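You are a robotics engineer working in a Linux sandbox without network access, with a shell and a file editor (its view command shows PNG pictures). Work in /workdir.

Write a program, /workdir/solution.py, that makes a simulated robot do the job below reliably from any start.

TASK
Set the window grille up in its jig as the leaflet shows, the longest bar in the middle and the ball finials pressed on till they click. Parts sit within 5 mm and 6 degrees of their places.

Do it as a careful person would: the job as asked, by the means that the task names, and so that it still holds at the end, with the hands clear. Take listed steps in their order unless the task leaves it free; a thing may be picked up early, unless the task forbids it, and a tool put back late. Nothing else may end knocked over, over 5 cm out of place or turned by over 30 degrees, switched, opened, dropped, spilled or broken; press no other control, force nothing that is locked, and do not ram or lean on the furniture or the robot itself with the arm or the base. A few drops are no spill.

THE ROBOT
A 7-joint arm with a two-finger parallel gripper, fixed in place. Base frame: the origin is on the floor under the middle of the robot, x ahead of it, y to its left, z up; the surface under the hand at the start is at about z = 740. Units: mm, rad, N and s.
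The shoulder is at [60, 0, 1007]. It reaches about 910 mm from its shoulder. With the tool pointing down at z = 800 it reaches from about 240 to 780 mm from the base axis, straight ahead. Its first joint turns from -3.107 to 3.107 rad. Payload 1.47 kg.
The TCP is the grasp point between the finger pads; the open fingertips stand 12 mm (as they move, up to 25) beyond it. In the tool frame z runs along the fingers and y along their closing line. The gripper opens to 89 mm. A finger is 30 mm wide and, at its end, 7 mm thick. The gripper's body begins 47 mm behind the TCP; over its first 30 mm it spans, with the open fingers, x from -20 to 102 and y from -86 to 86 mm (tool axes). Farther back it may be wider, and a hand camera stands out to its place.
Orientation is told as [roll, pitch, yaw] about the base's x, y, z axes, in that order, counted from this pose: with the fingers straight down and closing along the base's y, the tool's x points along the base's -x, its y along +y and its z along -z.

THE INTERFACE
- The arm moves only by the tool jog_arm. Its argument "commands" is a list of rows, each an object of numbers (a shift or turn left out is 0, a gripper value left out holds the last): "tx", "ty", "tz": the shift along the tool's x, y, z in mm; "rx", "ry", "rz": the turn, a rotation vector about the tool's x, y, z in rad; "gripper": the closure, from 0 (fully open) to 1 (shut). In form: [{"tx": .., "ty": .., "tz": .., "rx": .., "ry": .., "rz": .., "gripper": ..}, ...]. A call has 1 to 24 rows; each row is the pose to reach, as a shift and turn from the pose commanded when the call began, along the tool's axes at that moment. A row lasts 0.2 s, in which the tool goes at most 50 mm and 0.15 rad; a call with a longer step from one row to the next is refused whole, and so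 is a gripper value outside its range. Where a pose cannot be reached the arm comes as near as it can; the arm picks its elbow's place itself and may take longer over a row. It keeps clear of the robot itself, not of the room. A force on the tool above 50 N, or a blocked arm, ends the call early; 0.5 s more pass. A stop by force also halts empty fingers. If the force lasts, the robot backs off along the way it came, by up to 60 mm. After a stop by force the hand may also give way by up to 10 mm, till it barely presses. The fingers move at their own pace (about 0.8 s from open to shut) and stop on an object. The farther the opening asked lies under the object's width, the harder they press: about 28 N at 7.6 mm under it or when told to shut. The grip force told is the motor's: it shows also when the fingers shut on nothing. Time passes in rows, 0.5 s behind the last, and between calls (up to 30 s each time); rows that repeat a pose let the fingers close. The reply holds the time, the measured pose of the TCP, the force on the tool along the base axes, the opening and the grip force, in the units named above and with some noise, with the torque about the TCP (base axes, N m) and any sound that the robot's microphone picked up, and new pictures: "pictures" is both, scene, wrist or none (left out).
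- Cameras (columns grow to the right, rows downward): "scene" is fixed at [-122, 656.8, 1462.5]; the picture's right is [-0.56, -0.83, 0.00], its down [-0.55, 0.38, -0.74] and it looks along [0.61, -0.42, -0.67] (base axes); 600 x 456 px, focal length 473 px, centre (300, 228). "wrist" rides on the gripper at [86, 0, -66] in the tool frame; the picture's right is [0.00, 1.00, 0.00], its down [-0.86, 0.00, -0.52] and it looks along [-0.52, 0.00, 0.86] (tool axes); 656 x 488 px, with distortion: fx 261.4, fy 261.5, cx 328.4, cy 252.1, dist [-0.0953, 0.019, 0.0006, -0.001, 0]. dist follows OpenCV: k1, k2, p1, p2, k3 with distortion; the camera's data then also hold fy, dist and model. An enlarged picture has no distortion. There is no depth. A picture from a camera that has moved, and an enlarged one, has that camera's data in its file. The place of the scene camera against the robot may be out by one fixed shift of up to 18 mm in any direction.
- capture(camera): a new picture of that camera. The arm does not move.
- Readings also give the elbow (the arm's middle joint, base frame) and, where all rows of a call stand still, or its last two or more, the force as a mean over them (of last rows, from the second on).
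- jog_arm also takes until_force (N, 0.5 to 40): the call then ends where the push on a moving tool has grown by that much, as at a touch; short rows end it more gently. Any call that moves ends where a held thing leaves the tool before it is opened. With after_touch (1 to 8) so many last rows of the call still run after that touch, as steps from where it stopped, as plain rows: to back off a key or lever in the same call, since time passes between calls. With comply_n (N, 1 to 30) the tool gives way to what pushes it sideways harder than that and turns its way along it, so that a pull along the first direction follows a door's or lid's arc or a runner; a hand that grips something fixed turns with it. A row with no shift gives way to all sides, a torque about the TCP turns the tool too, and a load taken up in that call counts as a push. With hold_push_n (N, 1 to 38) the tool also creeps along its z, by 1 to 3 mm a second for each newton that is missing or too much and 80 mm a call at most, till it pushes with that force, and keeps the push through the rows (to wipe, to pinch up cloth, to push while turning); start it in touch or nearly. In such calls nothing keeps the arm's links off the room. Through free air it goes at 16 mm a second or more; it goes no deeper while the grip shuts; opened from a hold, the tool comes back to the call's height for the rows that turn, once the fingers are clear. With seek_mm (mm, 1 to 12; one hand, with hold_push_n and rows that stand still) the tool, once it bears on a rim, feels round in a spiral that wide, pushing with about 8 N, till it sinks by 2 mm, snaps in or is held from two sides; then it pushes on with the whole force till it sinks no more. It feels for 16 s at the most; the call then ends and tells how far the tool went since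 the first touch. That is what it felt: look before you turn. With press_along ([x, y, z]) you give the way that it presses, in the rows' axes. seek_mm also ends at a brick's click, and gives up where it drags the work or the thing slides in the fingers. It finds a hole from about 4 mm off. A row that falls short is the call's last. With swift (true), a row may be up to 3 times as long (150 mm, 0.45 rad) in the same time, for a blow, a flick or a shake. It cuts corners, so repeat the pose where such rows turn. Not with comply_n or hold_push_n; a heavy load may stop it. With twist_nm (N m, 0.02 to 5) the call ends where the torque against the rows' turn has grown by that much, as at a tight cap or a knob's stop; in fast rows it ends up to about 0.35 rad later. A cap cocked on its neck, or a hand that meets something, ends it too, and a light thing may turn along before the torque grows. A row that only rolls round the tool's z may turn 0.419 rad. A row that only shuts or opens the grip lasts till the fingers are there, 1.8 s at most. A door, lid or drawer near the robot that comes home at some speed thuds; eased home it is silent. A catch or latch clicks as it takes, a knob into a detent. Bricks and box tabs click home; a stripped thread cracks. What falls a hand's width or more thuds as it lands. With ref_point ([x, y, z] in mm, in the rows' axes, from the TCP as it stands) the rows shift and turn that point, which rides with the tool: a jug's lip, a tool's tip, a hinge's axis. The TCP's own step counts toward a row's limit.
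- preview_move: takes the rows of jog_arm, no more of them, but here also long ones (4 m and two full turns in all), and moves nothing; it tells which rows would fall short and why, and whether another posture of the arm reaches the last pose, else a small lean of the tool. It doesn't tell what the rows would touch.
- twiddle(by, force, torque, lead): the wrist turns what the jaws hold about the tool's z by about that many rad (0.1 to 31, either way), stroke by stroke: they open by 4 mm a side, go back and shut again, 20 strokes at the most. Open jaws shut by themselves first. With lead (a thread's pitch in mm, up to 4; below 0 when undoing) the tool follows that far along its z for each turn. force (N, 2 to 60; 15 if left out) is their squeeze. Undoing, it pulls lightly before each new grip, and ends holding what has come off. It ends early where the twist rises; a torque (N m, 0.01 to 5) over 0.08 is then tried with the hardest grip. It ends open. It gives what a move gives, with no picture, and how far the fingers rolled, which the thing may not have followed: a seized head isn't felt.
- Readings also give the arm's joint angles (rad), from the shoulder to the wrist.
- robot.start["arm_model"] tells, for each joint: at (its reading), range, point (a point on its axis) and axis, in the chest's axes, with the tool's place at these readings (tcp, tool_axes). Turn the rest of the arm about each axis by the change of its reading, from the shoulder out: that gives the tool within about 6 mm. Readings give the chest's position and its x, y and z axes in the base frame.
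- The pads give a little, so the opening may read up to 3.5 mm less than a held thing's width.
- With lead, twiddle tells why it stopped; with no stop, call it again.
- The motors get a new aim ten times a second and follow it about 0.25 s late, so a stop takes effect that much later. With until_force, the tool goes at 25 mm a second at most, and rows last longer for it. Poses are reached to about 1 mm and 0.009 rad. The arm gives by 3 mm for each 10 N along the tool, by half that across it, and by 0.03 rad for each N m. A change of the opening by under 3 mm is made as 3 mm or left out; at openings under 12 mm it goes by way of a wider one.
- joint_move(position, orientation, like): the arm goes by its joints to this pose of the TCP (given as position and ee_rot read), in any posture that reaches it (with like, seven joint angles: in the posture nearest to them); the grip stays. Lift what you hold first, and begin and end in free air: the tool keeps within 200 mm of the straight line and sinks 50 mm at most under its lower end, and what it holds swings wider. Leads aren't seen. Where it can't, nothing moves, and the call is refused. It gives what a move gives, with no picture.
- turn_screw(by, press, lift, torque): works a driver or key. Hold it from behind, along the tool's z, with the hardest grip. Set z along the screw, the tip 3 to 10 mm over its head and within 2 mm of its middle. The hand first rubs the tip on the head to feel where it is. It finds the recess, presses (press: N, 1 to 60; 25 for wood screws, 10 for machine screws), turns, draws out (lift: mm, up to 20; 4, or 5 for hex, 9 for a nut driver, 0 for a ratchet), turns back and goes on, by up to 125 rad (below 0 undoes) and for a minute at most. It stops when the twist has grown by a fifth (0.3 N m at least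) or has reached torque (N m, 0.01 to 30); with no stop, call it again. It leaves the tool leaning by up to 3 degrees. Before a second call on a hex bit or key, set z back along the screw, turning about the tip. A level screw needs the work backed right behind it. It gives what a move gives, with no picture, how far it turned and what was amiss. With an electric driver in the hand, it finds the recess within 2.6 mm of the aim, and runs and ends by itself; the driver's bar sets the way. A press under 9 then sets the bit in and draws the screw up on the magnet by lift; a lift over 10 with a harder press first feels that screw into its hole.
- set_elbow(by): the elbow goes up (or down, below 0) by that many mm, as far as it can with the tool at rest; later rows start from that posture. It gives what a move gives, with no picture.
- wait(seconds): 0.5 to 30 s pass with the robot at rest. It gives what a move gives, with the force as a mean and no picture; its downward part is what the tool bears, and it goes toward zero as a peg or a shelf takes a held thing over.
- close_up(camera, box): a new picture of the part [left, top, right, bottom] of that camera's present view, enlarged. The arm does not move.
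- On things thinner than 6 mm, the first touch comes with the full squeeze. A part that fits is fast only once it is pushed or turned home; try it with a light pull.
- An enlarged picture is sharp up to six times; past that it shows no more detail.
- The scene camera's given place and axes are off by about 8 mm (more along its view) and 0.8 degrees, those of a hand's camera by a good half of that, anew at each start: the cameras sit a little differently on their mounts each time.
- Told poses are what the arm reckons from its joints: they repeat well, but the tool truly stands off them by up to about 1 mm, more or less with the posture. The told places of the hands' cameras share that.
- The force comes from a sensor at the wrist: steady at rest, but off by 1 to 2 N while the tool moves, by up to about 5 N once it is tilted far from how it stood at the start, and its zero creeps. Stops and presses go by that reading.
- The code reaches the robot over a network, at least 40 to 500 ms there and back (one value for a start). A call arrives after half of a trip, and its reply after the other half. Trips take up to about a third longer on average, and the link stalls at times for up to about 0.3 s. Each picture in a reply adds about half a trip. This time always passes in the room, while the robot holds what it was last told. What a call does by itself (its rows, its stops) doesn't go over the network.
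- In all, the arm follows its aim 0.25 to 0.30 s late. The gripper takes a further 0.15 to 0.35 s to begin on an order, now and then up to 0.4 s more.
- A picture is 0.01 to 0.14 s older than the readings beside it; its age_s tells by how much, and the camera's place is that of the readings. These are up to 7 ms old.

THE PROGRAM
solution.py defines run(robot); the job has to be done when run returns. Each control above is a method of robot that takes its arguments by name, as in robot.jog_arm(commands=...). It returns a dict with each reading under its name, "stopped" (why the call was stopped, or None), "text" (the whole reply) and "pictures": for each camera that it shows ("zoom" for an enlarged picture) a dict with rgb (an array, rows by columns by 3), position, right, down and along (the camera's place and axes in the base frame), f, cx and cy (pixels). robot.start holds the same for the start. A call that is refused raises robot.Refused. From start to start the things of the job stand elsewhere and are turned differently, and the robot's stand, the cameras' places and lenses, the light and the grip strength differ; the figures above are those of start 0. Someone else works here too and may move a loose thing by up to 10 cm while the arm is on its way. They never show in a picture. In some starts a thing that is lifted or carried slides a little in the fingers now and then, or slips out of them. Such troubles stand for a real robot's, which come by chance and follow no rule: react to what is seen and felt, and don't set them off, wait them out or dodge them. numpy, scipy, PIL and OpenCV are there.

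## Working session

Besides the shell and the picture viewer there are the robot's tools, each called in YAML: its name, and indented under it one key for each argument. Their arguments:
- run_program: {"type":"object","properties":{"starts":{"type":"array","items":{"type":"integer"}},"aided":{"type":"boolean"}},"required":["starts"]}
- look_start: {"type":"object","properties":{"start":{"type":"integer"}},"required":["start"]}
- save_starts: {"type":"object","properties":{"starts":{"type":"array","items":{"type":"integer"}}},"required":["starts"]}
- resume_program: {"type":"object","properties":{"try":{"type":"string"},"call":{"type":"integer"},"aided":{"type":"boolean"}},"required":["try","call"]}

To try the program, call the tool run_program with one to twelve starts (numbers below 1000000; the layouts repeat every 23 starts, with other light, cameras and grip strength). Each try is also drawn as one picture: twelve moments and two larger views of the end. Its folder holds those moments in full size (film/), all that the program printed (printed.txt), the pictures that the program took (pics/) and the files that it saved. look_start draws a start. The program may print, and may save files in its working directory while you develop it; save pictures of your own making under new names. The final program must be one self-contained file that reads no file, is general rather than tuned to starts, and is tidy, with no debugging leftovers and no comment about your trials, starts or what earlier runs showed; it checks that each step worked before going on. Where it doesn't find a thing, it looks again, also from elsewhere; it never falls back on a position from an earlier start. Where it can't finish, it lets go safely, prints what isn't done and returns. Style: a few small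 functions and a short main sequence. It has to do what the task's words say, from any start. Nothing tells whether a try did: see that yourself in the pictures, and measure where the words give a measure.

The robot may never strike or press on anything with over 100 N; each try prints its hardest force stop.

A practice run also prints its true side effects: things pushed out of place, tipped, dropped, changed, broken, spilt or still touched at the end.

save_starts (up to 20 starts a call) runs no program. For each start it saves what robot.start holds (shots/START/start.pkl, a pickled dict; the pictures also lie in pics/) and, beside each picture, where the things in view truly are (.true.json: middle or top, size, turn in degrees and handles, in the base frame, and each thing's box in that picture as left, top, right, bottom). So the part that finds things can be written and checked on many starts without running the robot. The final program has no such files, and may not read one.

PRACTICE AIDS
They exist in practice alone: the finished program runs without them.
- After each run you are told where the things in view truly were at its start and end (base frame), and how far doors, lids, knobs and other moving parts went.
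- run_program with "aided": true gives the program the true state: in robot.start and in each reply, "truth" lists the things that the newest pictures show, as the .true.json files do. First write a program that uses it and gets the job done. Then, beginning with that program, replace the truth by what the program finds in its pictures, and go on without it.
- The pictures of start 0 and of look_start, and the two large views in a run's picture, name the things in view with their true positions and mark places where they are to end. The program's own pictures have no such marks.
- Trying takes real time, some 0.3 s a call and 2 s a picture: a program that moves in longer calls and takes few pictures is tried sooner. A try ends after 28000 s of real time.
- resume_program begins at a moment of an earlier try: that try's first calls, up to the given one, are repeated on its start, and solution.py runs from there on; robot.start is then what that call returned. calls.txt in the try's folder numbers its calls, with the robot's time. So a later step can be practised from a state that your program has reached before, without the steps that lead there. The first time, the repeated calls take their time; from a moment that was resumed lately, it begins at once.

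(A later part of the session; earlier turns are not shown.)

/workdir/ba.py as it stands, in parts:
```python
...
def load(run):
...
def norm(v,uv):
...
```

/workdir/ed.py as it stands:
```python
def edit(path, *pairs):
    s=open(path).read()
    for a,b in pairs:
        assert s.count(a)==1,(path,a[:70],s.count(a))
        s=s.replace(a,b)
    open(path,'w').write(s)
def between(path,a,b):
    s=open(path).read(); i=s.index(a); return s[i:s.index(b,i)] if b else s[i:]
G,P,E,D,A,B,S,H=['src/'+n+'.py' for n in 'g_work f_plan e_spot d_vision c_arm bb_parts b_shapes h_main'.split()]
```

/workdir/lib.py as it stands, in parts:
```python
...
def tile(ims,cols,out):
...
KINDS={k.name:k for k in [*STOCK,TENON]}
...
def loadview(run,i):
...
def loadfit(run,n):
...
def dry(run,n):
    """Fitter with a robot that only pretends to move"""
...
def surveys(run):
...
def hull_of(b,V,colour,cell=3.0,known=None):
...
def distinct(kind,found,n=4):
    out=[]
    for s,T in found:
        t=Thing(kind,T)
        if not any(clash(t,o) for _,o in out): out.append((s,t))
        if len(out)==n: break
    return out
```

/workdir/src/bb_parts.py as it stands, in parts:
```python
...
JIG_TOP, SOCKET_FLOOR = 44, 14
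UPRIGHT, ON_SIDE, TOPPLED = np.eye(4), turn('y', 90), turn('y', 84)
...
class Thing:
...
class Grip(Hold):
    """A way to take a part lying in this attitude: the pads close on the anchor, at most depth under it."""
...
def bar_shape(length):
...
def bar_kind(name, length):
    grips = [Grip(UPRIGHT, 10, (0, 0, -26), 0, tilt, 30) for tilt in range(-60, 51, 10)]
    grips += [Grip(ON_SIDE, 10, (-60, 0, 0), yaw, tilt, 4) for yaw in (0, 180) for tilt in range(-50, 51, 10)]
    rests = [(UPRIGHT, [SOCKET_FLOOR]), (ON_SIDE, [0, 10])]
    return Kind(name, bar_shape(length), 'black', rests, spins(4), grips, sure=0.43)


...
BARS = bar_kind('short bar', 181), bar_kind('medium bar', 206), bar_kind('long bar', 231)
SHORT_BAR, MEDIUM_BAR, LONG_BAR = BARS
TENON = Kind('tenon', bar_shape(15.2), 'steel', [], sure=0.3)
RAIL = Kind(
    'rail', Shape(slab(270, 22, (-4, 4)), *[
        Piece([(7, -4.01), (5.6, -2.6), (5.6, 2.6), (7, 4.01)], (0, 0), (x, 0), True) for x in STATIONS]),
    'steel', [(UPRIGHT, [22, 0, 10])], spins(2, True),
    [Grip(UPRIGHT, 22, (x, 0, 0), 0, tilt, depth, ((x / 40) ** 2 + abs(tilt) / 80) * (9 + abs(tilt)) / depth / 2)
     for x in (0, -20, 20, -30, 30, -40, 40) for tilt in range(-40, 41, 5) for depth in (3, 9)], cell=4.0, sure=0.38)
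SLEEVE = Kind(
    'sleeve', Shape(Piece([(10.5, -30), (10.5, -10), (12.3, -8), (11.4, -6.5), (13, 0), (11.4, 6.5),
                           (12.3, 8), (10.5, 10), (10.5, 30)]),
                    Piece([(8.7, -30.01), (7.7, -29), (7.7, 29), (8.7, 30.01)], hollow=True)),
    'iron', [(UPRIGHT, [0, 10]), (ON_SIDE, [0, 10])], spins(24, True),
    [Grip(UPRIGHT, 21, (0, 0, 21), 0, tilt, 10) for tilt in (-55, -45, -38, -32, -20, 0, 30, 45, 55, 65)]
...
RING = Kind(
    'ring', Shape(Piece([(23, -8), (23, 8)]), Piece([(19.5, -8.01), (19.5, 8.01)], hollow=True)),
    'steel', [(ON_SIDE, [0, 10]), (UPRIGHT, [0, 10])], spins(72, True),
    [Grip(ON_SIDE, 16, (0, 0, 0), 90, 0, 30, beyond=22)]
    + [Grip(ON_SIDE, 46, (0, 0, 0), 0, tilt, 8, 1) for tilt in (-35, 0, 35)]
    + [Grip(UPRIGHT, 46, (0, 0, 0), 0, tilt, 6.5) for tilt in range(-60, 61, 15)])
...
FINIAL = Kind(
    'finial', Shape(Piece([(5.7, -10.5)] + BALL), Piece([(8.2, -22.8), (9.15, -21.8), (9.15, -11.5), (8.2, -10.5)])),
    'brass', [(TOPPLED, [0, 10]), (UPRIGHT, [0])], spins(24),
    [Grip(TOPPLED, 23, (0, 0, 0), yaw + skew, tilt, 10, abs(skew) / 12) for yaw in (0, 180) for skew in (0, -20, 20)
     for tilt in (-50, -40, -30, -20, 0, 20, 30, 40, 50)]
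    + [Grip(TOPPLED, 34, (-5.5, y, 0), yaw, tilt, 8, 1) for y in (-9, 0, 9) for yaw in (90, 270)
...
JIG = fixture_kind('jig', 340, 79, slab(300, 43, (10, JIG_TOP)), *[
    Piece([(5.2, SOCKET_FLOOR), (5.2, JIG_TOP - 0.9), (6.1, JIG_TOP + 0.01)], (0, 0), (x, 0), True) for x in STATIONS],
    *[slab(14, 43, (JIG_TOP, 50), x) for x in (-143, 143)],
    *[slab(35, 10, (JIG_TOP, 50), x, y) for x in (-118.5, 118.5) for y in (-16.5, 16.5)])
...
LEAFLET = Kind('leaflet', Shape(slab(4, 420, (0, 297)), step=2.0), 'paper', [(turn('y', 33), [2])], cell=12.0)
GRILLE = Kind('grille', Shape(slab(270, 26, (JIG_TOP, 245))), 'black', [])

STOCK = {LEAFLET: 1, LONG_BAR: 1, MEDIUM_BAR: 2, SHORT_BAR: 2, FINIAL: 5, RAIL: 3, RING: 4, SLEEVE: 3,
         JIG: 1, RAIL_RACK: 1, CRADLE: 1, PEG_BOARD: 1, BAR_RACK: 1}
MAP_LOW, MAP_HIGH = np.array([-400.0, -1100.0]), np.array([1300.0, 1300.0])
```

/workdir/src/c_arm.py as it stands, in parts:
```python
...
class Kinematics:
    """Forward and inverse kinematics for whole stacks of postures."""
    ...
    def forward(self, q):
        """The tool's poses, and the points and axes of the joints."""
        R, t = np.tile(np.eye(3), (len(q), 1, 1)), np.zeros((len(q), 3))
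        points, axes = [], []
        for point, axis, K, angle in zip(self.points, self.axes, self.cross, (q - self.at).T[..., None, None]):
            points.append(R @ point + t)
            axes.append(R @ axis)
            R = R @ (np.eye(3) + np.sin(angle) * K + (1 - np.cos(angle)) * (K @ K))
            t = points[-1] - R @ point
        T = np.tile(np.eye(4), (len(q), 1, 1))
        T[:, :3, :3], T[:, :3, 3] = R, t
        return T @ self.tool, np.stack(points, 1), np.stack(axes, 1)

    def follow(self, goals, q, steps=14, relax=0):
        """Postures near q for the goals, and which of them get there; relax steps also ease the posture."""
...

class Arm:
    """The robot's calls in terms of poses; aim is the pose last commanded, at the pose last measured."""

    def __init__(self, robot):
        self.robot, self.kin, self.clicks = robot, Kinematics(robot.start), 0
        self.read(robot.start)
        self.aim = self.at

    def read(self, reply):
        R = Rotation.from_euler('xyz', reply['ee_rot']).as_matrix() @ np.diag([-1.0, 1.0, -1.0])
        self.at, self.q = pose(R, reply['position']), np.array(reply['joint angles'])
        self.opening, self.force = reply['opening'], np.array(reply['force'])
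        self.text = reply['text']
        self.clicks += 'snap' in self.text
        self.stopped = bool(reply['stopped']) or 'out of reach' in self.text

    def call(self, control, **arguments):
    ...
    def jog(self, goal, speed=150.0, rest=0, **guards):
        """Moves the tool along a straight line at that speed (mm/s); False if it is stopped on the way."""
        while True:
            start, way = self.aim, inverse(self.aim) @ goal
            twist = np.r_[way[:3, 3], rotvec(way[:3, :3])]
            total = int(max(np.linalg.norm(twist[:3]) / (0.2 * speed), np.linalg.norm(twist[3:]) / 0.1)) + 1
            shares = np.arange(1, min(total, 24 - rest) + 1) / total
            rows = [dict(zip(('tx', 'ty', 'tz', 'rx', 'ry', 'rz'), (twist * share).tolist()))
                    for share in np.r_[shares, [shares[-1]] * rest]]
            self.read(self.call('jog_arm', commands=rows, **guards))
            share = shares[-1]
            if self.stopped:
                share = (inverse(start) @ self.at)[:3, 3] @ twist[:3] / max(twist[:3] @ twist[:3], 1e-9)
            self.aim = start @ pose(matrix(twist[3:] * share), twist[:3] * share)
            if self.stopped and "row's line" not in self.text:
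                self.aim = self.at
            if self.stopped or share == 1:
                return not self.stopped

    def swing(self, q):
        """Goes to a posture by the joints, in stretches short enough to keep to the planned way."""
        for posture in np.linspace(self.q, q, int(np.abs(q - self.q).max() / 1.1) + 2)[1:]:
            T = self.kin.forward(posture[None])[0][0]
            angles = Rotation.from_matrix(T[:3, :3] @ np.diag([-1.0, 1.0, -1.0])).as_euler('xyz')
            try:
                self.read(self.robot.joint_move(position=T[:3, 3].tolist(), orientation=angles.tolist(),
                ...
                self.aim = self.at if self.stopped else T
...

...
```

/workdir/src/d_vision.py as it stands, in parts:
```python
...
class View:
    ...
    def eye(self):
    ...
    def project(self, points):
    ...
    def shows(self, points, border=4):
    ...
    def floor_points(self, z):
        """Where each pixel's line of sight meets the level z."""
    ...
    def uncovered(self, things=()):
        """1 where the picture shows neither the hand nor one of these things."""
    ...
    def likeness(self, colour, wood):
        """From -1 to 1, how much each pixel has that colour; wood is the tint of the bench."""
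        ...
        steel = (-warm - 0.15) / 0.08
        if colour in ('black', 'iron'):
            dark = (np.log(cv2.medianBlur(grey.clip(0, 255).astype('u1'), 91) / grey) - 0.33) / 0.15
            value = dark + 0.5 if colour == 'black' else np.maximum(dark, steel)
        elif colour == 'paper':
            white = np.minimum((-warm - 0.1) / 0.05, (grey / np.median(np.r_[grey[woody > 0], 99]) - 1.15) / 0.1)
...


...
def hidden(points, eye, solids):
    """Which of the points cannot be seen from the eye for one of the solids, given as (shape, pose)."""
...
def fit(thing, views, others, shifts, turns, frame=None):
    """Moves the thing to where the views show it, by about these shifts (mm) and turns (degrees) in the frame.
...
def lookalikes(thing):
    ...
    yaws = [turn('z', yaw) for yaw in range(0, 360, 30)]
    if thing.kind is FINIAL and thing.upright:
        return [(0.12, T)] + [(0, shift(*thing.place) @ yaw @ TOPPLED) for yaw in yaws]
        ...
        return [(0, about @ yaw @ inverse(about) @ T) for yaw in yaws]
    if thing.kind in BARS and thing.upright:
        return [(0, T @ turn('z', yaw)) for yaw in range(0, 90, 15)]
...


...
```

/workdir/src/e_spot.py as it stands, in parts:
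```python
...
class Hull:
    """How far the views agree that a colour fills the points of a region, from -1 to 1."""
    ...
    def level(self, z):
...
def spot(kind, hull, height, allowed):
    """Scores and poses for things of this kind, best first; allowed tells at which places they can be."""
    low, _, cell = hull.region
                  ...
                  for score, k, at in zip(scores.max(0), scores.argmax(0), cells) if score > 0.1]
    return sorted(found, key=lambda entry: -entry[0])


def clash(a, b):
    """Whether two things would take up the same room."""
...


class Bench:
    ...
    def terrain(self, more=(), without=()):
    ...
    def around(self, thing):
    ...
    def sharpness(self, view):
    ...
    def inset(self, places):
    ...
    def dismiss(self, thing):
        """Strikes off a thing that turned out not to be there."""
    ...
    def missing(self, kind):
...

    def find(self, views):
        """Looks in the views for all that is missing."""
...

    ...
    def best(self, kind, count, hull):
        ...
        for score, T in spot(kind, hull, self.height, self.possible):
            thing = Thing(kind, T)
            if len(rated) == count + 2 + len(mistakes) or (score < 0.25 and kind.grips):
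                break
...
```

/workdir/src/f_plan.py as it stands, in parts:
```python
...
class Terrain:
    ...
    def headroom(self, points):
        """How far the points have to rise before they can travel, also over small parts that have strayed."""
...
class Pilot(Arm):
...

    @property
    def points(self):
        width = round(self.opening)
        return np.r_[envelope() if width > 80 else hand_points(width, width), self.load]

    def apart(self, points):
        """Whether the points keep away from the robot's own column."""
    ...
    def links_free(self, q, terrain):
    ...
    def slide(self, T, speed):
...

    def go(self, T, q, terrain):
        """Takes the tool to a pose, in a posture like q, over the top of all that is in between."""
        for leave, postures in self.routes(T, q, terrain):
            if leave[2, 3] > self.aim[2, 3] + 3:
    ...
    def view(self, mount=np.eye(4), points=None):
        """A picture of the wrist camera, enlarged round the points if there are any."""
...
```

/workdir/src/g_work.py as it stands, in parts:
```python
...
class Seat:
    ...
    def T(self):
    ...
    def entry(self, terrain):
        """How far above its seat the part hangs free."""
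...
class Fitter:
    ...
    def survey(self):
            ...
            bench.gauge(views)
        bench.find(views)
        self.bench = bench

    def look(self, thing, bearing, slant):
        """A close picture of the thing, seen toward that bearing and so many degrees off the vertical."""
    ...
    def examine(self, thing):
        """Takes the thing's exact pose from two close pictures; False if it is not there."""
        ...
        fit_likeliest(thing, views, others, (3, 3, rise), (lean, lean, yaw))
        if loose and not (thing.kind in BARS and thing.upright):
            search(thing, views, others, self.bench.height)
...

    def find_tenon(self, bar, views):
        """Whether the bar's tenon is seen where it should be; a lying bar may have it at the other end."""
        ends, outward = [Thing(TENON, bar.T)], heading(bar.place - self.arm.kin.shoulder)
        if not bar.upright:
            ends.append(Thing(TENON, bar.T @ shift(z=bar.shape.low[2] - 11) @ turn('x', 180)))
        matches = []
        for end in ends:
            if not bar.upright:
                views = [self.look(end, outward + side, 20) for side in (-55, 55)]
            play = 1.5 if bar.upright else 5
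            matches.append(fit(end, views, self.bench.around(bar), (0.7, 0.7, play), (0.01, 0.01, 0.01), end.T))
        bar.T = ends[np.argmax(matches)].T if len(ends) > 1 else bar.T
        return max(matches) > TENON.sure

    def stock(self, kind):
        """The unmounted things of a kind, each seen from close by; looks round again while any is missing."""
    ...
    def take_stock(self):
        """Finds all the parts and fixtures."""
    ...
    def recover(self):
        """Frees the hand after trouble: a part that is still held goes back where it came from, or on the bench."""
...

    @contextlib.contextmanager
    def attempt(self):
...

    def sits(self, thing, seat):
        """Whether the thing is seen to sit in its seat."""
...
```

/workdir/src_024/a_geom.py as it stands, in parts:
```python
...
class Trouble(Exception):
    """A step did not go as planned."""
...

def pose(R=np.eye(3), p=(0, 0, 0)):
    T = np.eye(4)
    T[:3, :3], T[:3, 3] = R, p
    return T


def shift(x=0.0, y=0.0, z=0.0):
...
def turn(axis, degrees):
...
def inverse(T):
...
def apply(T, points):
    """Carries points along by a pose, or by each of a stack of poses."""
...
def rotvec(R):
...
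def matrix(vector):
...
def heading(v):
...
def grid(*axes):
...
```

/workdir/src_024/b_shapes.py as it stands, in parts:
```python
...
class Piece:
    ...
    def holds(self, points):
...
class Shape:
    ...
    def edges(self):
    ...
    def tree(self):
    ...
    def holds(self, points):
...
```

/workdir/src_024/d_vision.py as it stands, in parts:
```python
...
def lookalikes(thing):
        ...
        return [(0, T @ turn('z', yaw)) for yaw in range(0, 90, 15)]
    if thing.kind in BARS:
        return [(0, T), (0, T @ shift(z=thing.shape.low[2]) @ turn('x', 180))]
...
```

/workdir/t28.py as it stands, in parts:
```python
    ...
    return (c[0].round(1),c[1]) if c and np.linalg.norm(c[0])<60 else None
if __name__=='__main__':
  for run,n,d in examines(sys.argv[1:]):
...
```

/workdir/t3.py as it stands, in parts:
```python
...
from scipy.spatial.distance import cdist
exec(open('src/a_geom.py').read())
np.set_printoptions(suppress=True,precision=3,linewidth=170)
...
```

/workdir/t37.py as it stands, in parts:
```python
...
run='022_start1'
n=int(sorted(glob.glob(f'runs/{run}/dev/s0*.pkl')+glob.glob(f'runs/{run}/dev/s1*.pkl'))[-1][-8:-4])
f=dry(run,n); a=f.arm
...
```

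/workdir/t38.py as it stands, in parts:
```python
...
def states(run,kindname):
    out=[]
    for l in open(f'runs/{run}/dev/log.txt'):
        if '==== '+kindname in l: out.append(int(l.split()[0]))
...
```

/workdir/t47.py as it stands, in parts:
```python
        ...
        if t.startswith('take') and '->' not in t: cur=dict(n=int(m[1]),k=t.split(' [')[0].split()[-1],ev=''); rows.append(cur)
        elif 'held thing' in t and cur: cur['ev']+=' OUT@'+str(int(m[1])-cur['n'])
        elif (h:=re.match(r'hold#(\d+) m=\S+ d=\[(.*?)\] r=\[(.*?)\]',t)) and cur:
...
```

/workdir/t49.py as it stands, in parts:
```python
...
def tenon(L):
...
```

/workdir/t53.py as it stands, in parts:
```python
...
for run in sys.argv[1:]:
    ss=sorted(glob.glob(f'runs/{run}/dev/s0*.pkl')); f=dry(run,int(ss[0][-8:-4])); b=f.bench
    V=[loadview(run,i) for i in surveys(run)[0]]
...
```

```bash
cd /workdir; export OMP_NUM_THREADS=1; cp -r src src_025; cat > e9.py <<'E'
from ed import *
edit(B,("bar_shape(length), 'black'","bar_shape(length), 'iron'"),("(JIG_TOP, 245))), 'black'","(JIG_TOP, 245))), 'iron'"),
("STOCK = {LEAFLET: 1, LONG_BAR: 1, MEDIUM_BAR: 2, SHORT_BAR: 2, FINIAL: 5, RAIL: 3, RING: 4, SLEEVE: 3,",
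 "STOCK = {LEAFLET: 1, FINIAL: 5, RAIL: 3, RING: 4, LONG_BAR: 1, MEDIUM_BAR: 2, SHORT_BAR: 2, SLEEVE: 3,"),
("""    @property
    def upright(self):
        return self.T[2, 2] > 0.8
""",'''    @property
    def socketed(self):
        """Whether this is a bar that stands in a socket."""
        return self.kind in BARS and self.T[2, 2] > 0.997
'''),
("""    grips += [Grip(ON_SIDE, 10, (-60, 0, 0), yaw, tilt, 4) for yaw in (0, 180) for tilt in range(-50, 51, 10)]
""","""    grips += [Grip(ON_SIDE, 10, (-60, 0, 0), yaw, tilt, 4) for yaw in (0, 180) for tilt in range(-50, 51, 10)]
    grips += [Grip(ON_SIDE, 10, (x, 0, 0), yaw, tilt, 4, 1.5) for x in (-35, -90, -120, -150) for yaw in (0, 180)
              for tilt in (-45, -20, 0, 20, 45)]
"""))
edit(D,("""        if colour in ('black', 'iron'):
            dark = (np.log(cv2.medianBlur(grey.clip(0, 255).astype('u1'), 91) / grey) - 0.33) / 0.15
            value = dark + 0.5 if colour == 'black' else np.maximum(dark, steel)
""","""        if colour == 'iron':
            value = np.maximum(steel, (np.log(cv2.medianBlur(grey.clip(0, 255).astype('u1'), 91) / grey) - 0.33) / 0.15)
"""),
("if thing.kind is FINIAL and thing.upright:","if thing.kind is FINIAL and T[2, 2] > 0.8:"),
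("if thing.kind in BARS and thing.upright:","if thing.kind in BARS:"))
edit(G,("if loose and not (thing.kind in BARS and thing.upright):","if loose and not thing.socketed:"),
(between(G,"    def find_tenon","    def stock"),
'''    def find_tenon(self, bar, views):
        """Whether the bar's tenon is seen where it should be; a fallen bar may have it at the other end."""
        others, outward, still = self.bench.around(bar), heading(bar.place - self.arm.kin.shoulder), (0.01, 0.01, 0.01)
        if bar.socketed:
            return fit(Thing(TENON, bar.T), views, others, (0.7, 0.7, 1.5), still) > TENON.sure
        ends = [Thing(TENON, bar.T), Thing(TENON, bar.T @ shift(z=bar.shape.low[2] - 11) @ turn('x', 180))]
        matches = [fit(end, [self.look(end, outward + side, 20) for side in (-55, 55)], others, (1, 1, 6), still, end.T)
                   for end in ends]
        bar.T = ends[np.argmax(matches)].T
        return max(matches) > TENON.sure

'''))
edit(E,('''def clash(a, b):''','''def rummage(kind, hull, height):
    """Like spot, for a part that may lie at any slant: poses are drawn at random, and the best ones are improved."""
    luck, shape, (low, _, cell) = np.random.default_rng(0), kind.shape, hull.region
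    corner, rises = np.r_[low, height - cell], np.arange(0, shape.size + 50, cell)
    volume = np.pad(np.dstack([hull.level(height + z) for z in rises]), ((0, 0), (0, 0), (1, 1)), constant_values=-1)
    filled = corner + cell * np.argwhere(volume > 0.5)
    cloud = luck.uniform(shape.low - 4 * cell, shape.high + 4 * cell, (6000, 3))
    solid, away = shape.holds(cloud), shape.tree.query(cloud)[0] / cell
    middle = (shape.low + shape.high) / 2
    inner, outer = cloud[solid] - middle, cloud[~solid & (away > 1.6) & (away < 3.2)] - middle

    def score(R, p, count):
        cells = np.round((np.r_[inner[:count], outer[:count]] @ R.swapaxes(-1, -2) + p[..., None, :] - corner) / cell)
        values = volume[tuple(np.moveaxis(cells.astype(int).clip(0, np.array(volume.shape) - 1), -1, 0))]
        return values[..., :count].mean(-1) - values[..., count:].clip(0).mean(-1)

    if not len(filled):
        return []
    R = Rotation.from_quat(luck.normal(size=(40000, 4))).as_matrix()
    p = luck.choice(filled, len(R)) - (R @ luck.choice(inner, len(R))[..., None])[..., 0]
    for wild, keep in zip(np.geomspace(2.5, 0.3, 30), np.geomspace(400, 60, 30).astype(int)):
        scores = score(R, p, 20).reshape(-1, 1) if R.ndim == 3 else score(R, p, 70)
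        R, p = R.reshape(*scores.shape, 3, 3), p.reshape(*scores.shape, 3)
        best = np.argsort(-scores.max(1))[:keep]
        R, p = R[best, scores.argmax(1)[best]], p[best, scores.argmax(1)[best]]
        found = [(value - 0.1, pose(*T) @ shift(*-middle)) for value, *T in zip(scores.max(1)[best], R, p)]
        jolts = luck.normal(0, wild, (keep, 12, 6)) * np.r_[0, np.ones(11)][:, None]
        turns = jolts[..., :3] * 6 / np.linalg.norm((shape.high - shape.low) * (1 - np.eye(3)), axis=1)
        p = p[:, None] + (R[:, None] @ (jolts[..., 3:] * np.sqrt(shape.high - shape.low) / 3)[..., None])[..., 0]
        R = R[:, None] @ matrix(turns.reshape(-1, 3)).reshape(keep, 12, 3, 3)
    return found


def clash(a, b):'''))
E
python e9.py; cat > t54.py <<'E'
from lib import *
def state(run,call):
    ss=[int(s[-8:-4]) for s in sorted(glob.glob(f'runs/{run}/dev/s0*.pkl')+glob.glob(f'runs/{run}/dev/s1*.pkl'))]
    return dry(run,max(s for s in ss if s<=call))
import re
def cases(run):
    """(survey index, call, kind, taken position)"""
    k=-1; last=None; lost=False; out=[]
    for l in open(f'runs/{run}/dev/log.txt'):
        w=l.split()
        if len(w)>3 and w[3]=='take' and '->' not in l: last=(l.split('take ')[1].split(' [')[0],np.array(l.split('[')[1].split(']')[0].split(),float),int(w[0]))
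        if 'DROP' in l or 'held thing' in l or 'slipped' in l: lost=True
        if len(w)>3 and w[3]=='survey':
            k+=1
            if lost: out.append((k,*last)); lost=False
    return out
def setup(run,k,name,at,call):
    f=state(run,call); b=f.bench; jig=[t for t in b.fixtures if t.kind is JIG][0]; kind=KINDS[name]
    b.loose.remove(min([t for t in b.loose if t.kind is kind],key=lambda t:np.linalg.norm((t.place-apply(jig.T,at))[:2])))
    return f,b,kind,[loadview(run,i) for i in surveys(run)[k]]
if __name__=='__main__':
  for run in sys.argv[1:]:
    for c in cases(run):
        f,b,kind,V=setup(run,*c); h=hull_of(b,V,kind.colour,kind.cell); t0=time.time()
        A=distinct(kind,spot(kind,h,b.height,b.possible),2); t1=time.time(); R=distinct(kind,rummage(kind,h,b.height),3)
        show=lambda L:' '.join(f'{s:.2f}{t.middle.round().astype(int)}{np.degrees(np.arccos(t.T[2,2])):.0f}' for s,t in L).replace('  ',' ')
        print(run[:3]+run[9:],c[0],kind.name,show(A),'||',show(R),f'{time.time()-t1:.0f}s',flush=True)
E
(python t54.py 025_start14 025_start16 024_start10 024_start11 024_start4 > v/o1.txt 2>&1 &
python t54.py 024_start1 024_start9 023_start2 023_start3 023_start10 023_start11 > v/o2.txt 2>&1; wait); cat v/o1.txt v/o2.txt
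```

```text
02514 1 short bar 0.69[537 116 745]90 0.47[ 811 -268 745]90 || 0.69[ 335 -656 898]144 0.68[ 720 -194 744]90 0.62[ 808 -262 745]89 4s
02516 1 rail 0.86[456 289 753]0 0.33[392 213 743]0 || 0.77[459 294 746]9 0.34[ 236 397 1005]58 0.28[ 900 -203 859]67 2s
02516 2 ring 0.59[522 96 757]0 || 0.75[523 98 760]29 0.56[ 919 -218 815]101 0.54[ 877 -214 762]78 1s
02516 4 finial 0.79[ 456 -402 750]84 || 0.83[ 455 -403 755]153 1s
02410 1 short bar 0.71[622 -11 745]90 0.42[ 836 -221 745]90 || 0.70[618 -8 745]89 0.67[ 699 -150 812]31 0.62[ 745 -148 746]90 3s
02410 2 short bar 0.61[574 42 745]90 0.49[ 836 -221 745]90 || 0.69[ 837 -222 745]89 0.64[ 745 -150 743]90 0.62[ 696 -152 809]151 3s
02410 3 medium bar 0.48[ 840 -235 745]90 0.42[ 732 -151 745]90 || 0.77[606 224 876]157 0.63[ 741 -148 744]89 0.61[ 843 -242 745]91 4s
02411 1 finial 0.54[235 623 750]84 || 0.66[234 621 752]139 2s
02411 2 sleeve 0.52[227 349 752]90 0.42[242 343 769]0 || 0.73[226 348 750]84 0.56[921 424 748]92 0.52[854 413 815]52 3s
0244 1 short bar 0.79[ 661 -112 744]90 0.55[ 467 -799 744]90 || 0.79[ 656 -116 745]90 0.67[ 792 -101 815]33 0.65[ 908 -160 799]132 3s
0244 2 short bar 0.80[ 661 -112 744]90 0.71[562 106 744]90 || 0.82[ 659 -113 744]90 0.77[562 106 746]91 0.67[ 790 -100 815]30 4s
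0244 4 short bar 0.75[ 595 -125 744]90 0.72[562 106 744]90 || 0.83[561 108 745]91 0.76[ 594 -126 746]89 0.65[ 793 -101 817]36 4s
0244 5 short bar 0.76[ 595 -125 744]90 0.70[665 18 744]90 || 0.82[ 594 -125 745]91 0.67[ 791 -100 814]31 0.67[582 75 746]93 4s
0241 1 finial 0.79[331 268 751]84 || 0.79[332 268 750]92 3s
0241 2 ring 0.72[151 569 758]0 0.17[148 578 748]0 || 0.83[150 570 750]5 0.54[673 480 762]77 0.52[767 536 758]122 2s
0249 1 ring 0.76[482 254 763]90 0.16[950 -61 763]90 || 0.71[482 255 764]86 0.54[819 -46 761]75 0.52[930 -67 760]125 1s
0249 2 ring 0.69[326 44 763]90 0.15[950 -64 763]90 || 0.67[324 43 765]89 0.55[829 -49 761]77 0.51[926 -70 748]7 1s
0232 1 long bar 0.73[480 -28 869]0 0.32[ 778 -132 744]90 || 0.74[ 307 -655 927]146 0.74[478 -29 886]1 0.61[ 772 -130 745]90 4s
0233 1 rail 0.96[766 12 765]0 0.39[-74 668 765]0 || 0.70[767 19 754]86 0.69[-31 615 933]116 0.64[-52 592 907]70 4s
0233 2 ring 0.70[241 316 762]90 0.46[-137 598 762]90 || 0.64[241 316 765]90 0.57[-133 609 746]5 0.53[ 329 1066 749]165 3s
0233 3 ring 0.74[364 193 747]0 0.43[-131 601 762]90 || 0.77[365 193 750]175 0.57[ 332 1064 752]157 0.55[851 311 758]89 2s
0233 4 rail 0.93[806 52 765]0 0.44[822 52 753]0 || 0.67[-31 614 936]111 0.67[815 52 752]61 0.65[-65 593 882]70 4s
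02310 1 short bar 0.81[605 125 843]0 0.45[ 838 -223 744]90 || 0.63[ 838 -214 745]90 0.63[ 746 -149 743]90 0.58[ 705 -150 817]150 3s
02310 2 medium bar 0.72[605 32 856]0 0.47[ 840 -235 744]90 || 0.64[ 841 -232 744]90 0.62[ 708 -151 825]148 0.57[ 741 -166 742]90 4s
02311 1 finial 0.58[132 623 749]84 || 0.68[134 621 754]162 3s
02311 2 sleeve 0.56[468 445 751]90 0.44[447 424 768]0 || 0.72[460 440 750]96 0.55[930 388 749]90 0.52[919 430 748]79 4s
```

```bash
cd /workdir; export OMP_NUM_THREADS=1; cat > t55.py <<'E'
from lib import *
import re,collections
R=collections.defaultdict(list)
for run in sys.argv[1:]:
    ss=sorted(glob.glob(f'runs/{run}/dev/s0*.pkl')); b=dry(run,int(ss[0][-8:-4])).bench
    for m in re.finditer(r'fit#(\d+) (.*) m=.*\n(?:.*tenon.*\n)*.*examine -> (\w+)',open(f'runs/{run}/dev/log.txt').read()):
        d=loadfit(run,int(m[1])); t=Thing(KINDS[d['kind']],d['T'])
        if not t.kind.grips: continue
        sh=[]
        for v in d['V']:
            P=t.points[:150]; P=P[v.shows(P)&~hidden(P,v.eye,[v.hand]+[(o.shape,o.T) for o in d['O']])]
            if len(P)<5: continue
            c,r=v.project(P).round().astype(int).T
            sh.append((np.mean(v.likeness(t.kind.colour,b.wood)[r,c]>0),np.mean(v.likeness('wood',b.wood)[r,c]<0)))
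        if sh: R[(d['kind'].split()[-1]+('-s' if t.socketed else ''),m[3])].append((*np.mean(sh,0),d['m'],run[:3]+run[9:],m[1]))
pickle.dump(dict(R),open(f'v/t55_{sys.argv[1]}.pkl','wb'))
E
(python t55.py 025_start12 025_start13 025_start14 025_start15 025_start16 024_start1 024_start4 024_start9 &
python t55.py 024_start10 024_start11 023_start2 023_start3 022_start0 022_start7 022_start8 021_start5 023_start10; wait); python - <<'E'
import pickle,glob,numpy as np,collections
R=collections.defaultdict(list)
for f in glob.glob('/workdir/v/t55_*.pkl'):
    for k,v in pickle.load(open(f,'rb')).items(): R[k]+=v
for k in sorted(R):
    a=np.array([x[:3] for x in R[k]]); q=[0,5,50] if k[1]=='True' else [50,80,100]
    o=sorted(R[k],key=lambda x:x[0]*(1 if k[1]=='True' else -1))[:3]
    print(*k,len(a),'own',np.percentile(a[:,0],q).round(2),'nonwood',np.percentile(a[:,1],q).round(2),[(round(x[0],2),x[3],x[4]) for x in o])
E
```

```text
bar False 31 own [0.41 0.56 0.98] nonwood [0.16 0.27 0.65] [(np.float64(0.98), '02514', '103'), (np.float64(0.67), '02410', '131'), (np.float64(0.64), '02410', '164')]
bar True 13 own [0.35 0.61 0.96] nonwood [0.09 0.42 0.81] [(np.float64(0.35), '02410', '143'), (np.float64(0.79), '0244', '101'), (np.float64(0.86), '02410', '97')]
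bar-s True 94 own [0.32 0.38 0.6 ] nonwood [0.15 0.19 0.38] [(np.float64(0.32), '02515', '17'), (np.float64(0.35), '0220', '35'), (np.float64(0.36), '02512', '13')]
finial True 109 own [0.75 0.79 0.85] nonwood [0.84 0.88 0.93] [(np.float64(0.75), '0233', '58'), (np.float64(0.78), '0233', '73'), (np.float64(0.78), '0233', '390')]
rail False 1 own [0.83 0.83 0.83] nonwood [0.86 0.86 0.86] [(np.float64(0.83), '0244', '285')]
rail True 72 own [0.91 0.92 0.96] nonwood [0.94 0.95 0.97] [(np.float64(0.91), '02512', '39'), (np.float64(0.91), '02514', '167'), (np.float64(0.91), '02310', '130')]
ring True 87 own [0.56 0.65 0.94] nonwood [0.6  0.69 0.96] [(np.float64(0.56), '0241', '40'), (np.float64(0.58), '02515', '45'), (np.float64(0.59), '0241', '182')]
sleeve False 17 own [0.64 0.66 0.72] nonwood [0.47 0.58 0.75] [(np.float64(0.72), '02513', '141'), (np.float64(0.72), '02513', '173'), (np.float64(0.67), '02513', '157')]
sleeve True 62 own [0.47 0.58 0.76] nonwood [0.41 0.63 0.78] [(np.float64(0.47), '02515', '60'), (np.float64(0.54), '0228', '118'), (np.float64(0.56), '0220', '122')]
```

```bash
cd /workdir; export OMP_NUM_THREADS=1; cat > e10.py <<'E'
from ed import *
edit(E,(between(E,"def rummage(","def clash("),'''def rummage(kind, hull, height, allowed):
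    """Like spot, for a part that may lie at any slant: draws poses at random and improves the best of them."""
    luck, shape, (low, _, cell) = np.random.default_rng(0), kind.shape, hull.region
    levels = [hull.level(height + z) for z in np.arange(0, shape.size + 50, cell)]
    volume, corner = np.pad(np.dstack(levels), 1, constant_values=-1), np.r_[low, height] - cell
    filled = corner + cell * np.argwhere(volume > 0.5)
    filled = filled[allowed(filled[:, :2])]
    if not len(filled):
        return []
    centre, extent = (shape.low + shape.high) / 2, shape.high - shape.low
    cloud = luck.uniform(shape.low - 4 * cell, shape.high + 4 * cell, (6000, 3))
    solid, away = shape.holds(cloud), shape.tree.query(cloud)[0] / cell
    inner, outer = cloud[solid] - centre, cloud[~solid & (away > 1.6) & (away < 3.2)] - centre
    play = np.r_[6 / np.linalg.norm(extent * (1 - np.eye(3)), axis=1), np.sqrt(extent) / 3]

    def score(poses, count):
        cells = np.round((apply(poses, np.r_[inner[:count], outer[:count]]) - corner) / cell).astype(int)
        values = volume[tuple(cells.clip(0, np.array(volume.shape) - 1).T)]
        return values[:count].mean(0) - values[count:].clip(0).mean(0)

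    poses = pose(Rotation.from_quat(luck.normal(size=(40000, 4))).as_matrix(), luck.choice(filled, 40000))
    poses = poses @ pose(p=-luck.choice(inner, 40000))
    poses = poses[np.argsort(-score(poses, 20))[:250]]
    scores = score(poses, 70)
    for wild in np.geomspace(2.5, 0.3, 300):
        jolts = luck.normal(0, wild * play, (len(poses), 6))
        tries = poses @ pose(matrix(jolts[:, :3]), jolts[:, 3:])
        better = (values := score(tries, 70)) > scores
        poses[better], scores[better] = tries[better], values[better]
    return list(zip(scores, poses @ shift(*-centre)))


'''),
("    return sorted(found, key=lambda entry: -entry[0])\n","    return found\n"),
('"""Scores and poses for things of this kind, best first; allowed tells at which places they can be."""','"""Scores and poses for things of this kind in their rests; allowed tells at which places they can be."""'),
(between(E,"    def find(self, views)","            thing = Thing(kind, T)\n            if len(rated)"),
'''    def find(self, views, scene=None):
        """Looks in the views for all that is missing; round the scene of a mishap parts may lie at any slant."""
        cells = np.argwhere(self.top)
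        low, high = MAP_LOW + 5 * cells.min(0), MAP_LOW + 5 * cells.max(0)
        for colour, kinds in itertools.groupby(filter(self.missing, STOCK), lambda kind: kind.colour):
            known, kinds = [thing for thing in self.things if thing.kind.colour != 'pale'], list(kinds)
            weights = (view.uncovered(known) * self.sharpness(view)
                       * (colour == 'paper' or self.inset(view.floor_points(self.height)) > 5) for view in views)
            hull = Hull(views, weights, colour, self.wood, low, high, min(kind.cell for kind in kinds))
            for kind in kinds:
                (self.loose if kind.grips else self.fixtures).extend(self.best(kind, hull, scene))
            del hull
            self.leave_out_leaflet()

    def leave_out_leaflet(self):
        """Strikes the patch under and behind the leaflet off the map of the bench."""
        patch = grid(np.arange(-10, 400, 3), np.arange(-240, 240, 3), [0])
        for leaflet in (thing for thing in self.fixtures if thing.kind is LEAFLET):
            self.top[self.cells(leaflet.place + apply(turn('z', heading(leaflet.T[:3, 2])), patch))] = 0

    def possible(self, places):
        return (self.inset(places) > 8) & (np.hypot(*places.T) < 1100)

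    def best(self, kind, hull, scene):
        """The likeliest things of one kind, as many as are missing, told by their colour and then by their edges."""
        taken = [thing for thing in self.things if (thing.kind.colour == 'pale') == (kind.colour == 'pale')]
        mistakes, count, rated = [thing for thing in self.mistakes if thing.kind is kind], self.missing(kind), []
        found = spot(kind, hull, self.height, self.possible)
        if scene is not None and kind.grips:
            slanted = rummage(kind, hull, self.height, lambda places: self.possible(places) & (
                np.linalg.norm(places - scene[:2], axis=1) < 150 + kind.shape.size))
            found += [(score - (0.1 if len(mistakes) % 2 else 0.35), T) for score, T in slanted]
        for score, T in sorted(found, key=lambda entry: -entry[0]):
'''))
edit('src/a_geom.py',('''def pose(R=np.eye(3), p=(0, 0, 0)):
    T = np.eye(4)
    T[:3, :3], T[:3, 3] = R, p
    return T
''','''def pose(R=np.eye(3), p=(0, 0, 0)):
    """A pose, or a stack of poses."""
    T = np.zeros((*np.shape(p)[:-1], 4, 4))
    T[..., :3, :3], T[..., :3, 3], T[..., 3, 3] = R, p, 1
    return T
'''))
edit(A,('''        T = np.tile(np.eye(4), (len(q), 1, 1))
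        T[:, :3, :3], T[:, :3, 3] = R, t
        return T @ self.tool,''','''        return pose(R, t) @ self.tool,'''),
('''class Arm:
    """The robot's calls in terms of poses; aim is the pose last commanded, at the pose last measured."""
''','''def twist(start, goal):
    """The shift and the turn from one pose to another, along the first one's axes."""
    way = inverse(start) @ goal
    return np.r_[way[:3, 3], rotvec(way[:3, :3])]


def row(step):
    return dict(zip(('tx', 'ty', 'tz', 'rx', 'ry', 'rz'), step.tolist()))


class Arm:
    """The robot's calls in terms of poses.

    aim is the pose last commanded, at the pose last measured, and scene the place where the fingers were last at work.
    """
'''),
("self.robot, self.kin, self.clicks = robot, Kinematics(robot.start), 0","self.robot, self.kin, self.clicks, self.scene = robot, Kinematics(robot.start), 0, None"),
("""        self.text = reply['text']
""","""        self.text, self.scene = reply['text'], self.at[:3, 3] if self.opening < 80 else self.scene
"""),
(between(A,"            start, way = self.aim, inverse","            if self.stopped and \"row"),
"""            start, way = self.aim, twist(self.aim, goal)
            total = int(max(np.linalg.norm(way[:3]) / (0.2 * speed), np.linalg.norm(way[3:]) / 0.1)) + 1
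            shares = np.arange(1, min(total, 24 - rest) + 1) / total
            rows = [row(way * share) for share in np.r_[shares, [shares[-1]] * rest]]
            self.read(self.call('jog_arm', commands=rows, **guards))
            share = shares[-1]
            if self.stopped:
                share = twist(start, self.at)[:3] @ way[:3] / max(way[:3] @ way[:3], 1e-9)
            self.aim = start @ pose(matrix(way[3:] * share), way[:3] * share)
"""),
("    def swing(self, q):",'''    def trail(self, poses):
        """Takes the tool through poses that lie close together."""
        for stretch in np.array_split(poses, len(poses) // 24 + 1):
            self.read(self.call('jog_arm', commands=[row(twist(self.aim, T)) for T in stretch]))
            self.aim = self.at if self.stopped else stretch[-1]
            if self.stopped:
                raise Trouble('a move was cut short')

    def swing(self, q):'''))
edit(P,('''    def go(self, T, q, terrain):
        """Takes the tool to a pose, in a posture like q, over the top of all that is in between."""
''','''    def skim(self, T, q, terrain):
        """Carries the load to a place over this pose, gently and no higher than need be, if the arm can go that way."""
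        poses = self.kin.forward(np.linspace(self.q, q, 21))[0]
        strides = np.array([twist(a, b) for a, b in zip(poses, poses[1:])]) / np.repeat([20, 0.08], 3)
        postures = np.linspace(self.q, q, int(20 * np.linalg.norm(strides, axis=1).max()) + 2)
        poses, order = self.kin.forward(postures)[0], np.arange(len(postures))
        floors = poses[:, 2, 3] + [terrain.headroom(points) + 12 for points in apply(poses, self.points)]
        floors[-1] = max(floors[-1], T[2, 3])
        poses[:, 2, 3] = (floors - 30 * (np.abs(order - order[:, None]) - 1).clip(0)).max(1)
        postures, reached = self.kin.follow(poses, postures)
        smooth = np.abs(np.diff(postures, axis=0)).max() < 0.25 and np.abs(postures[:, 5]).min() > 0.15
        free = self.links_free(postures, terrain).all() and self.apart(apply(poses, self.points[::3]))
        if reached.all() and smooth and free:
            self.slide(poses[0], 100)
            self.trail(poses[1:])

    def go(self, T, q, terrain):
        """Takes the tool to a pose, in a posture like q, over the top of all that is in between."""
        if len(self.load):
            self.skim(T, q, terrain)
'''))
edit(G,("        bench.find(views)\n","        bench.find(views, self.arm.scene)\n"),
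(between(G,"    @contextlib.contextmanager","    def sits"),
'''    def review(self, radius):
        """Looks anew at the loose parts within this radius of the last work, and for all that is missing."""
        for thing in self.bench.loose * (self.arm.scene is not None):
            if np.linalg.norm((thing.place - self.arm.scene)[:2]) < radius and not self.examine(thing):
                self.bench.dismiss(thing)
        self.take_stock()

    @contextlib.contextmanager
    def attempt(self):
        """Guards a try: after trouble the hand is freed, and what may have been upset is looked at again."""
        try:
            yield
        except Trouble as trouble:
            print(f'Trying again: {trouble}.')
            self.setbacks += 1
            with contextlib.suppress(Trouble):
                self.recover()
                self.review(250 if self.setbacks % 3 else np.inf)

'''))
edit('lib.py',("    for s,T in found:","    for s,T in sorted(found,key=lambda e:-e[0]):"))
E
python e10.py; sed -i 's/rummage(kind,h,b.height),3)/rummage(kind,h,b.height,lambda p:b.possible(p)\&(np.linalg.norm(p-apply(jig.T,c[2])[:2],axis=1)<200+kind.shape.size)),2)/; s/f,b,kind,V=setup(run,\*c); /f,b,kind,V=setup(run,*c); b.leave_out_leaflet(); jig=[t for t in b.fixtures if t.kind is JIG][0]; /' t54.py
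(python t54.py 025_start14 025_start16 024_start10 024_start11 024_start4 > v/o1.txt 2>&1 &
python t54.py  023_start2 023_start3 023_start10  > v/o2.txt 2>&1; wait); cat v/o1.txt v/o2.txt
```

```text
02514 1 short bar 0.69[537 116 745]90 0.27[ 840 -777 745]90 || 0.85[532 118 745]91 0.39[496 127 762]77 4s
02516 1 rail 0.86[456 289 753]0 0.33[392 213 743]0 || 0.92[456 291 746]12 0.65[375 217 872]96 3s
02516 2 ring 0.59[522 96 757]0 || 0.87[523 97 756]27 2s
02516 4 finial 0.79[ 456 -402 750]84 || 0.93[ 455 -403 755]158 2s
02410 1 short bar 0.71[622 -11 745]90 0.38[ 414 -427 745]90 || 0.86[620 -9 744]91 0.42[ 718 -123 802]141 4s
02410 2 short bar 0.61[574 42 745]90 0.39[ 414 -421 745]90 || 0.81[567 50 746]90 0.34[417 207 752]101 4s
02410 3 medium bar 0.33[ 415 -444 745]90 0.13[417 165 755]90 || 0.89[606 225 875]156 0.31[415 156 746]91 4s
02411 1 finial 0.54[235 623 750]84 || 0.03[671 162 774]132 0.01[686 151 765]26 2s
02411 2 sleeve 0.52[227 349 752]90 0.42[242 343 769]0 || 0.82[226 349 750]84 0.65[242 350 759]155 2s
0244 1 short bar 0.75[ 651 -118 744]90 0.55[ 467 -799 744]90 || 0.92[ 655 -115 744]89 0.21[734 -92 744]90 3s
0244 2 short bar 0.75[ 651 -118 744]90 0.71[562 106 744]90 || 0.92[561 108 745]91 0.92[ 655 -115 745]90 3s
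0244 4 short bar 0.75[ 595 -125 744]90 0.72[562 106 744]90 || 0.94[561 107 745]92 0.92[ 594 -127 745]91 3s
0244 5 short bar 0.76[ 595 -125 744]90 0.70[665 18 744]90 || 0.93[ 595 -124 745]90 0.89[663 26 745]90 3s
0232 1 long bar 0.73[480 -28 869]0 0.26[ 451 -389 744]90 || 0.86[479 -30 889]1 0.43[482 -38 879]17 5s
0233 1 rail 0.96[766 12 765]0 0.39[-74 668 765]0 || 0.82[771 14 753]86 0.75[762 10 780]131 5s
0233 2 ring 0.70[241 316 762]90 0.46[-137 598 762]90 || 0.77[241 315 764]93 3s
0233 3 ring 0.74[364 193 747]0 0.43[-131 601 762]90 || 0.89[365 193 749]2 2s
0233 4 rail 0.93[806 52 765]0 0.44[822 52 753]0 || 0.83[810 59 753]91 0.76[804 50 772]87 5s
02310 1 short bar 0.81[605 125 843]0 0.35[ 414 -430 744]90 || 0.72[605 125 848]179 0.41[415 180 747]87 4s
02310 2 medium bar 0.72[605 32 856]0 0.38[ 414 -444 744]90 || 0.89[606 32 836]0 0.29[415 165 746]92 4s
```

```bash
cd /workdir && ls && cat build.sh && wc -l src/*.py && cat dev.cfg && awk 'length>120' src/*.py
```

```text
__pycache__
an.py
ba.py
build.sh
cal.pkl
dev
dev.cfg
dev_survey.py
e1.py
e10.py
e2.py
e3.py
e4.py
e5.py
e6.py
e7.py
e8.py
e9.py
ed.py
grid.py
hooks.py
kin.py
lg.py
lib.py
m2.py
meas.py
mont.py
mounts.pkl
pics
resume.txt
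runs
sheet.py
shots
showtruth.py
solution.py
src
src_022
src_024
src_025
start0
t1.py
t10.py
t11.py
t12.py
t13.py
t14.py
t15.py
t16.py
t17.py
t18.py
t19.py
t2.py
t20.py
t21.py
t22.py
t23.py
t24.py
t25.py
t26.py
t27.py
t28.py
t29.py
t3.py
t30.py
t31.py
t32.py
t33.py
t34.py
t35.py
t36.py
t37.py
t38.py
t39.py
t4.py
t40.py
t41.py
t42.py
t43.py
t44.py
t45.py
t46.py
t47.py
t48.py
t49.py
t5.py
t50.py
t51.py
t52.py
t53.py
t54.py
t55.py
t6.py
t7.py
t8.py
t9.py
v
x2.npy
x_seek.py
xlib.py
#!/bin/bash
# usage: build.sh [extra dev files]
cd /workdir; export LC_ALL=C
cat src/*.py "$@" > solution.py && python solution.py && wc -l solution.py
   84 src/a_geom.py
  128 src/b_shapes.py
  144 src/bb_parts.py
  153 src/c_arm.py
  270 src/d_vision.py
  234 src/e_spot.py
  188 src/f_plan.py
  461 src/g_work.py
   36 src/h_main.py
 1698 total
dict(survey=14, recover=12, maxdrops=3, seed=3, drop={27: dict(bar=0.7), 34: dict(ring=0.4, finial=0.4, sleeve=0.5)})
```

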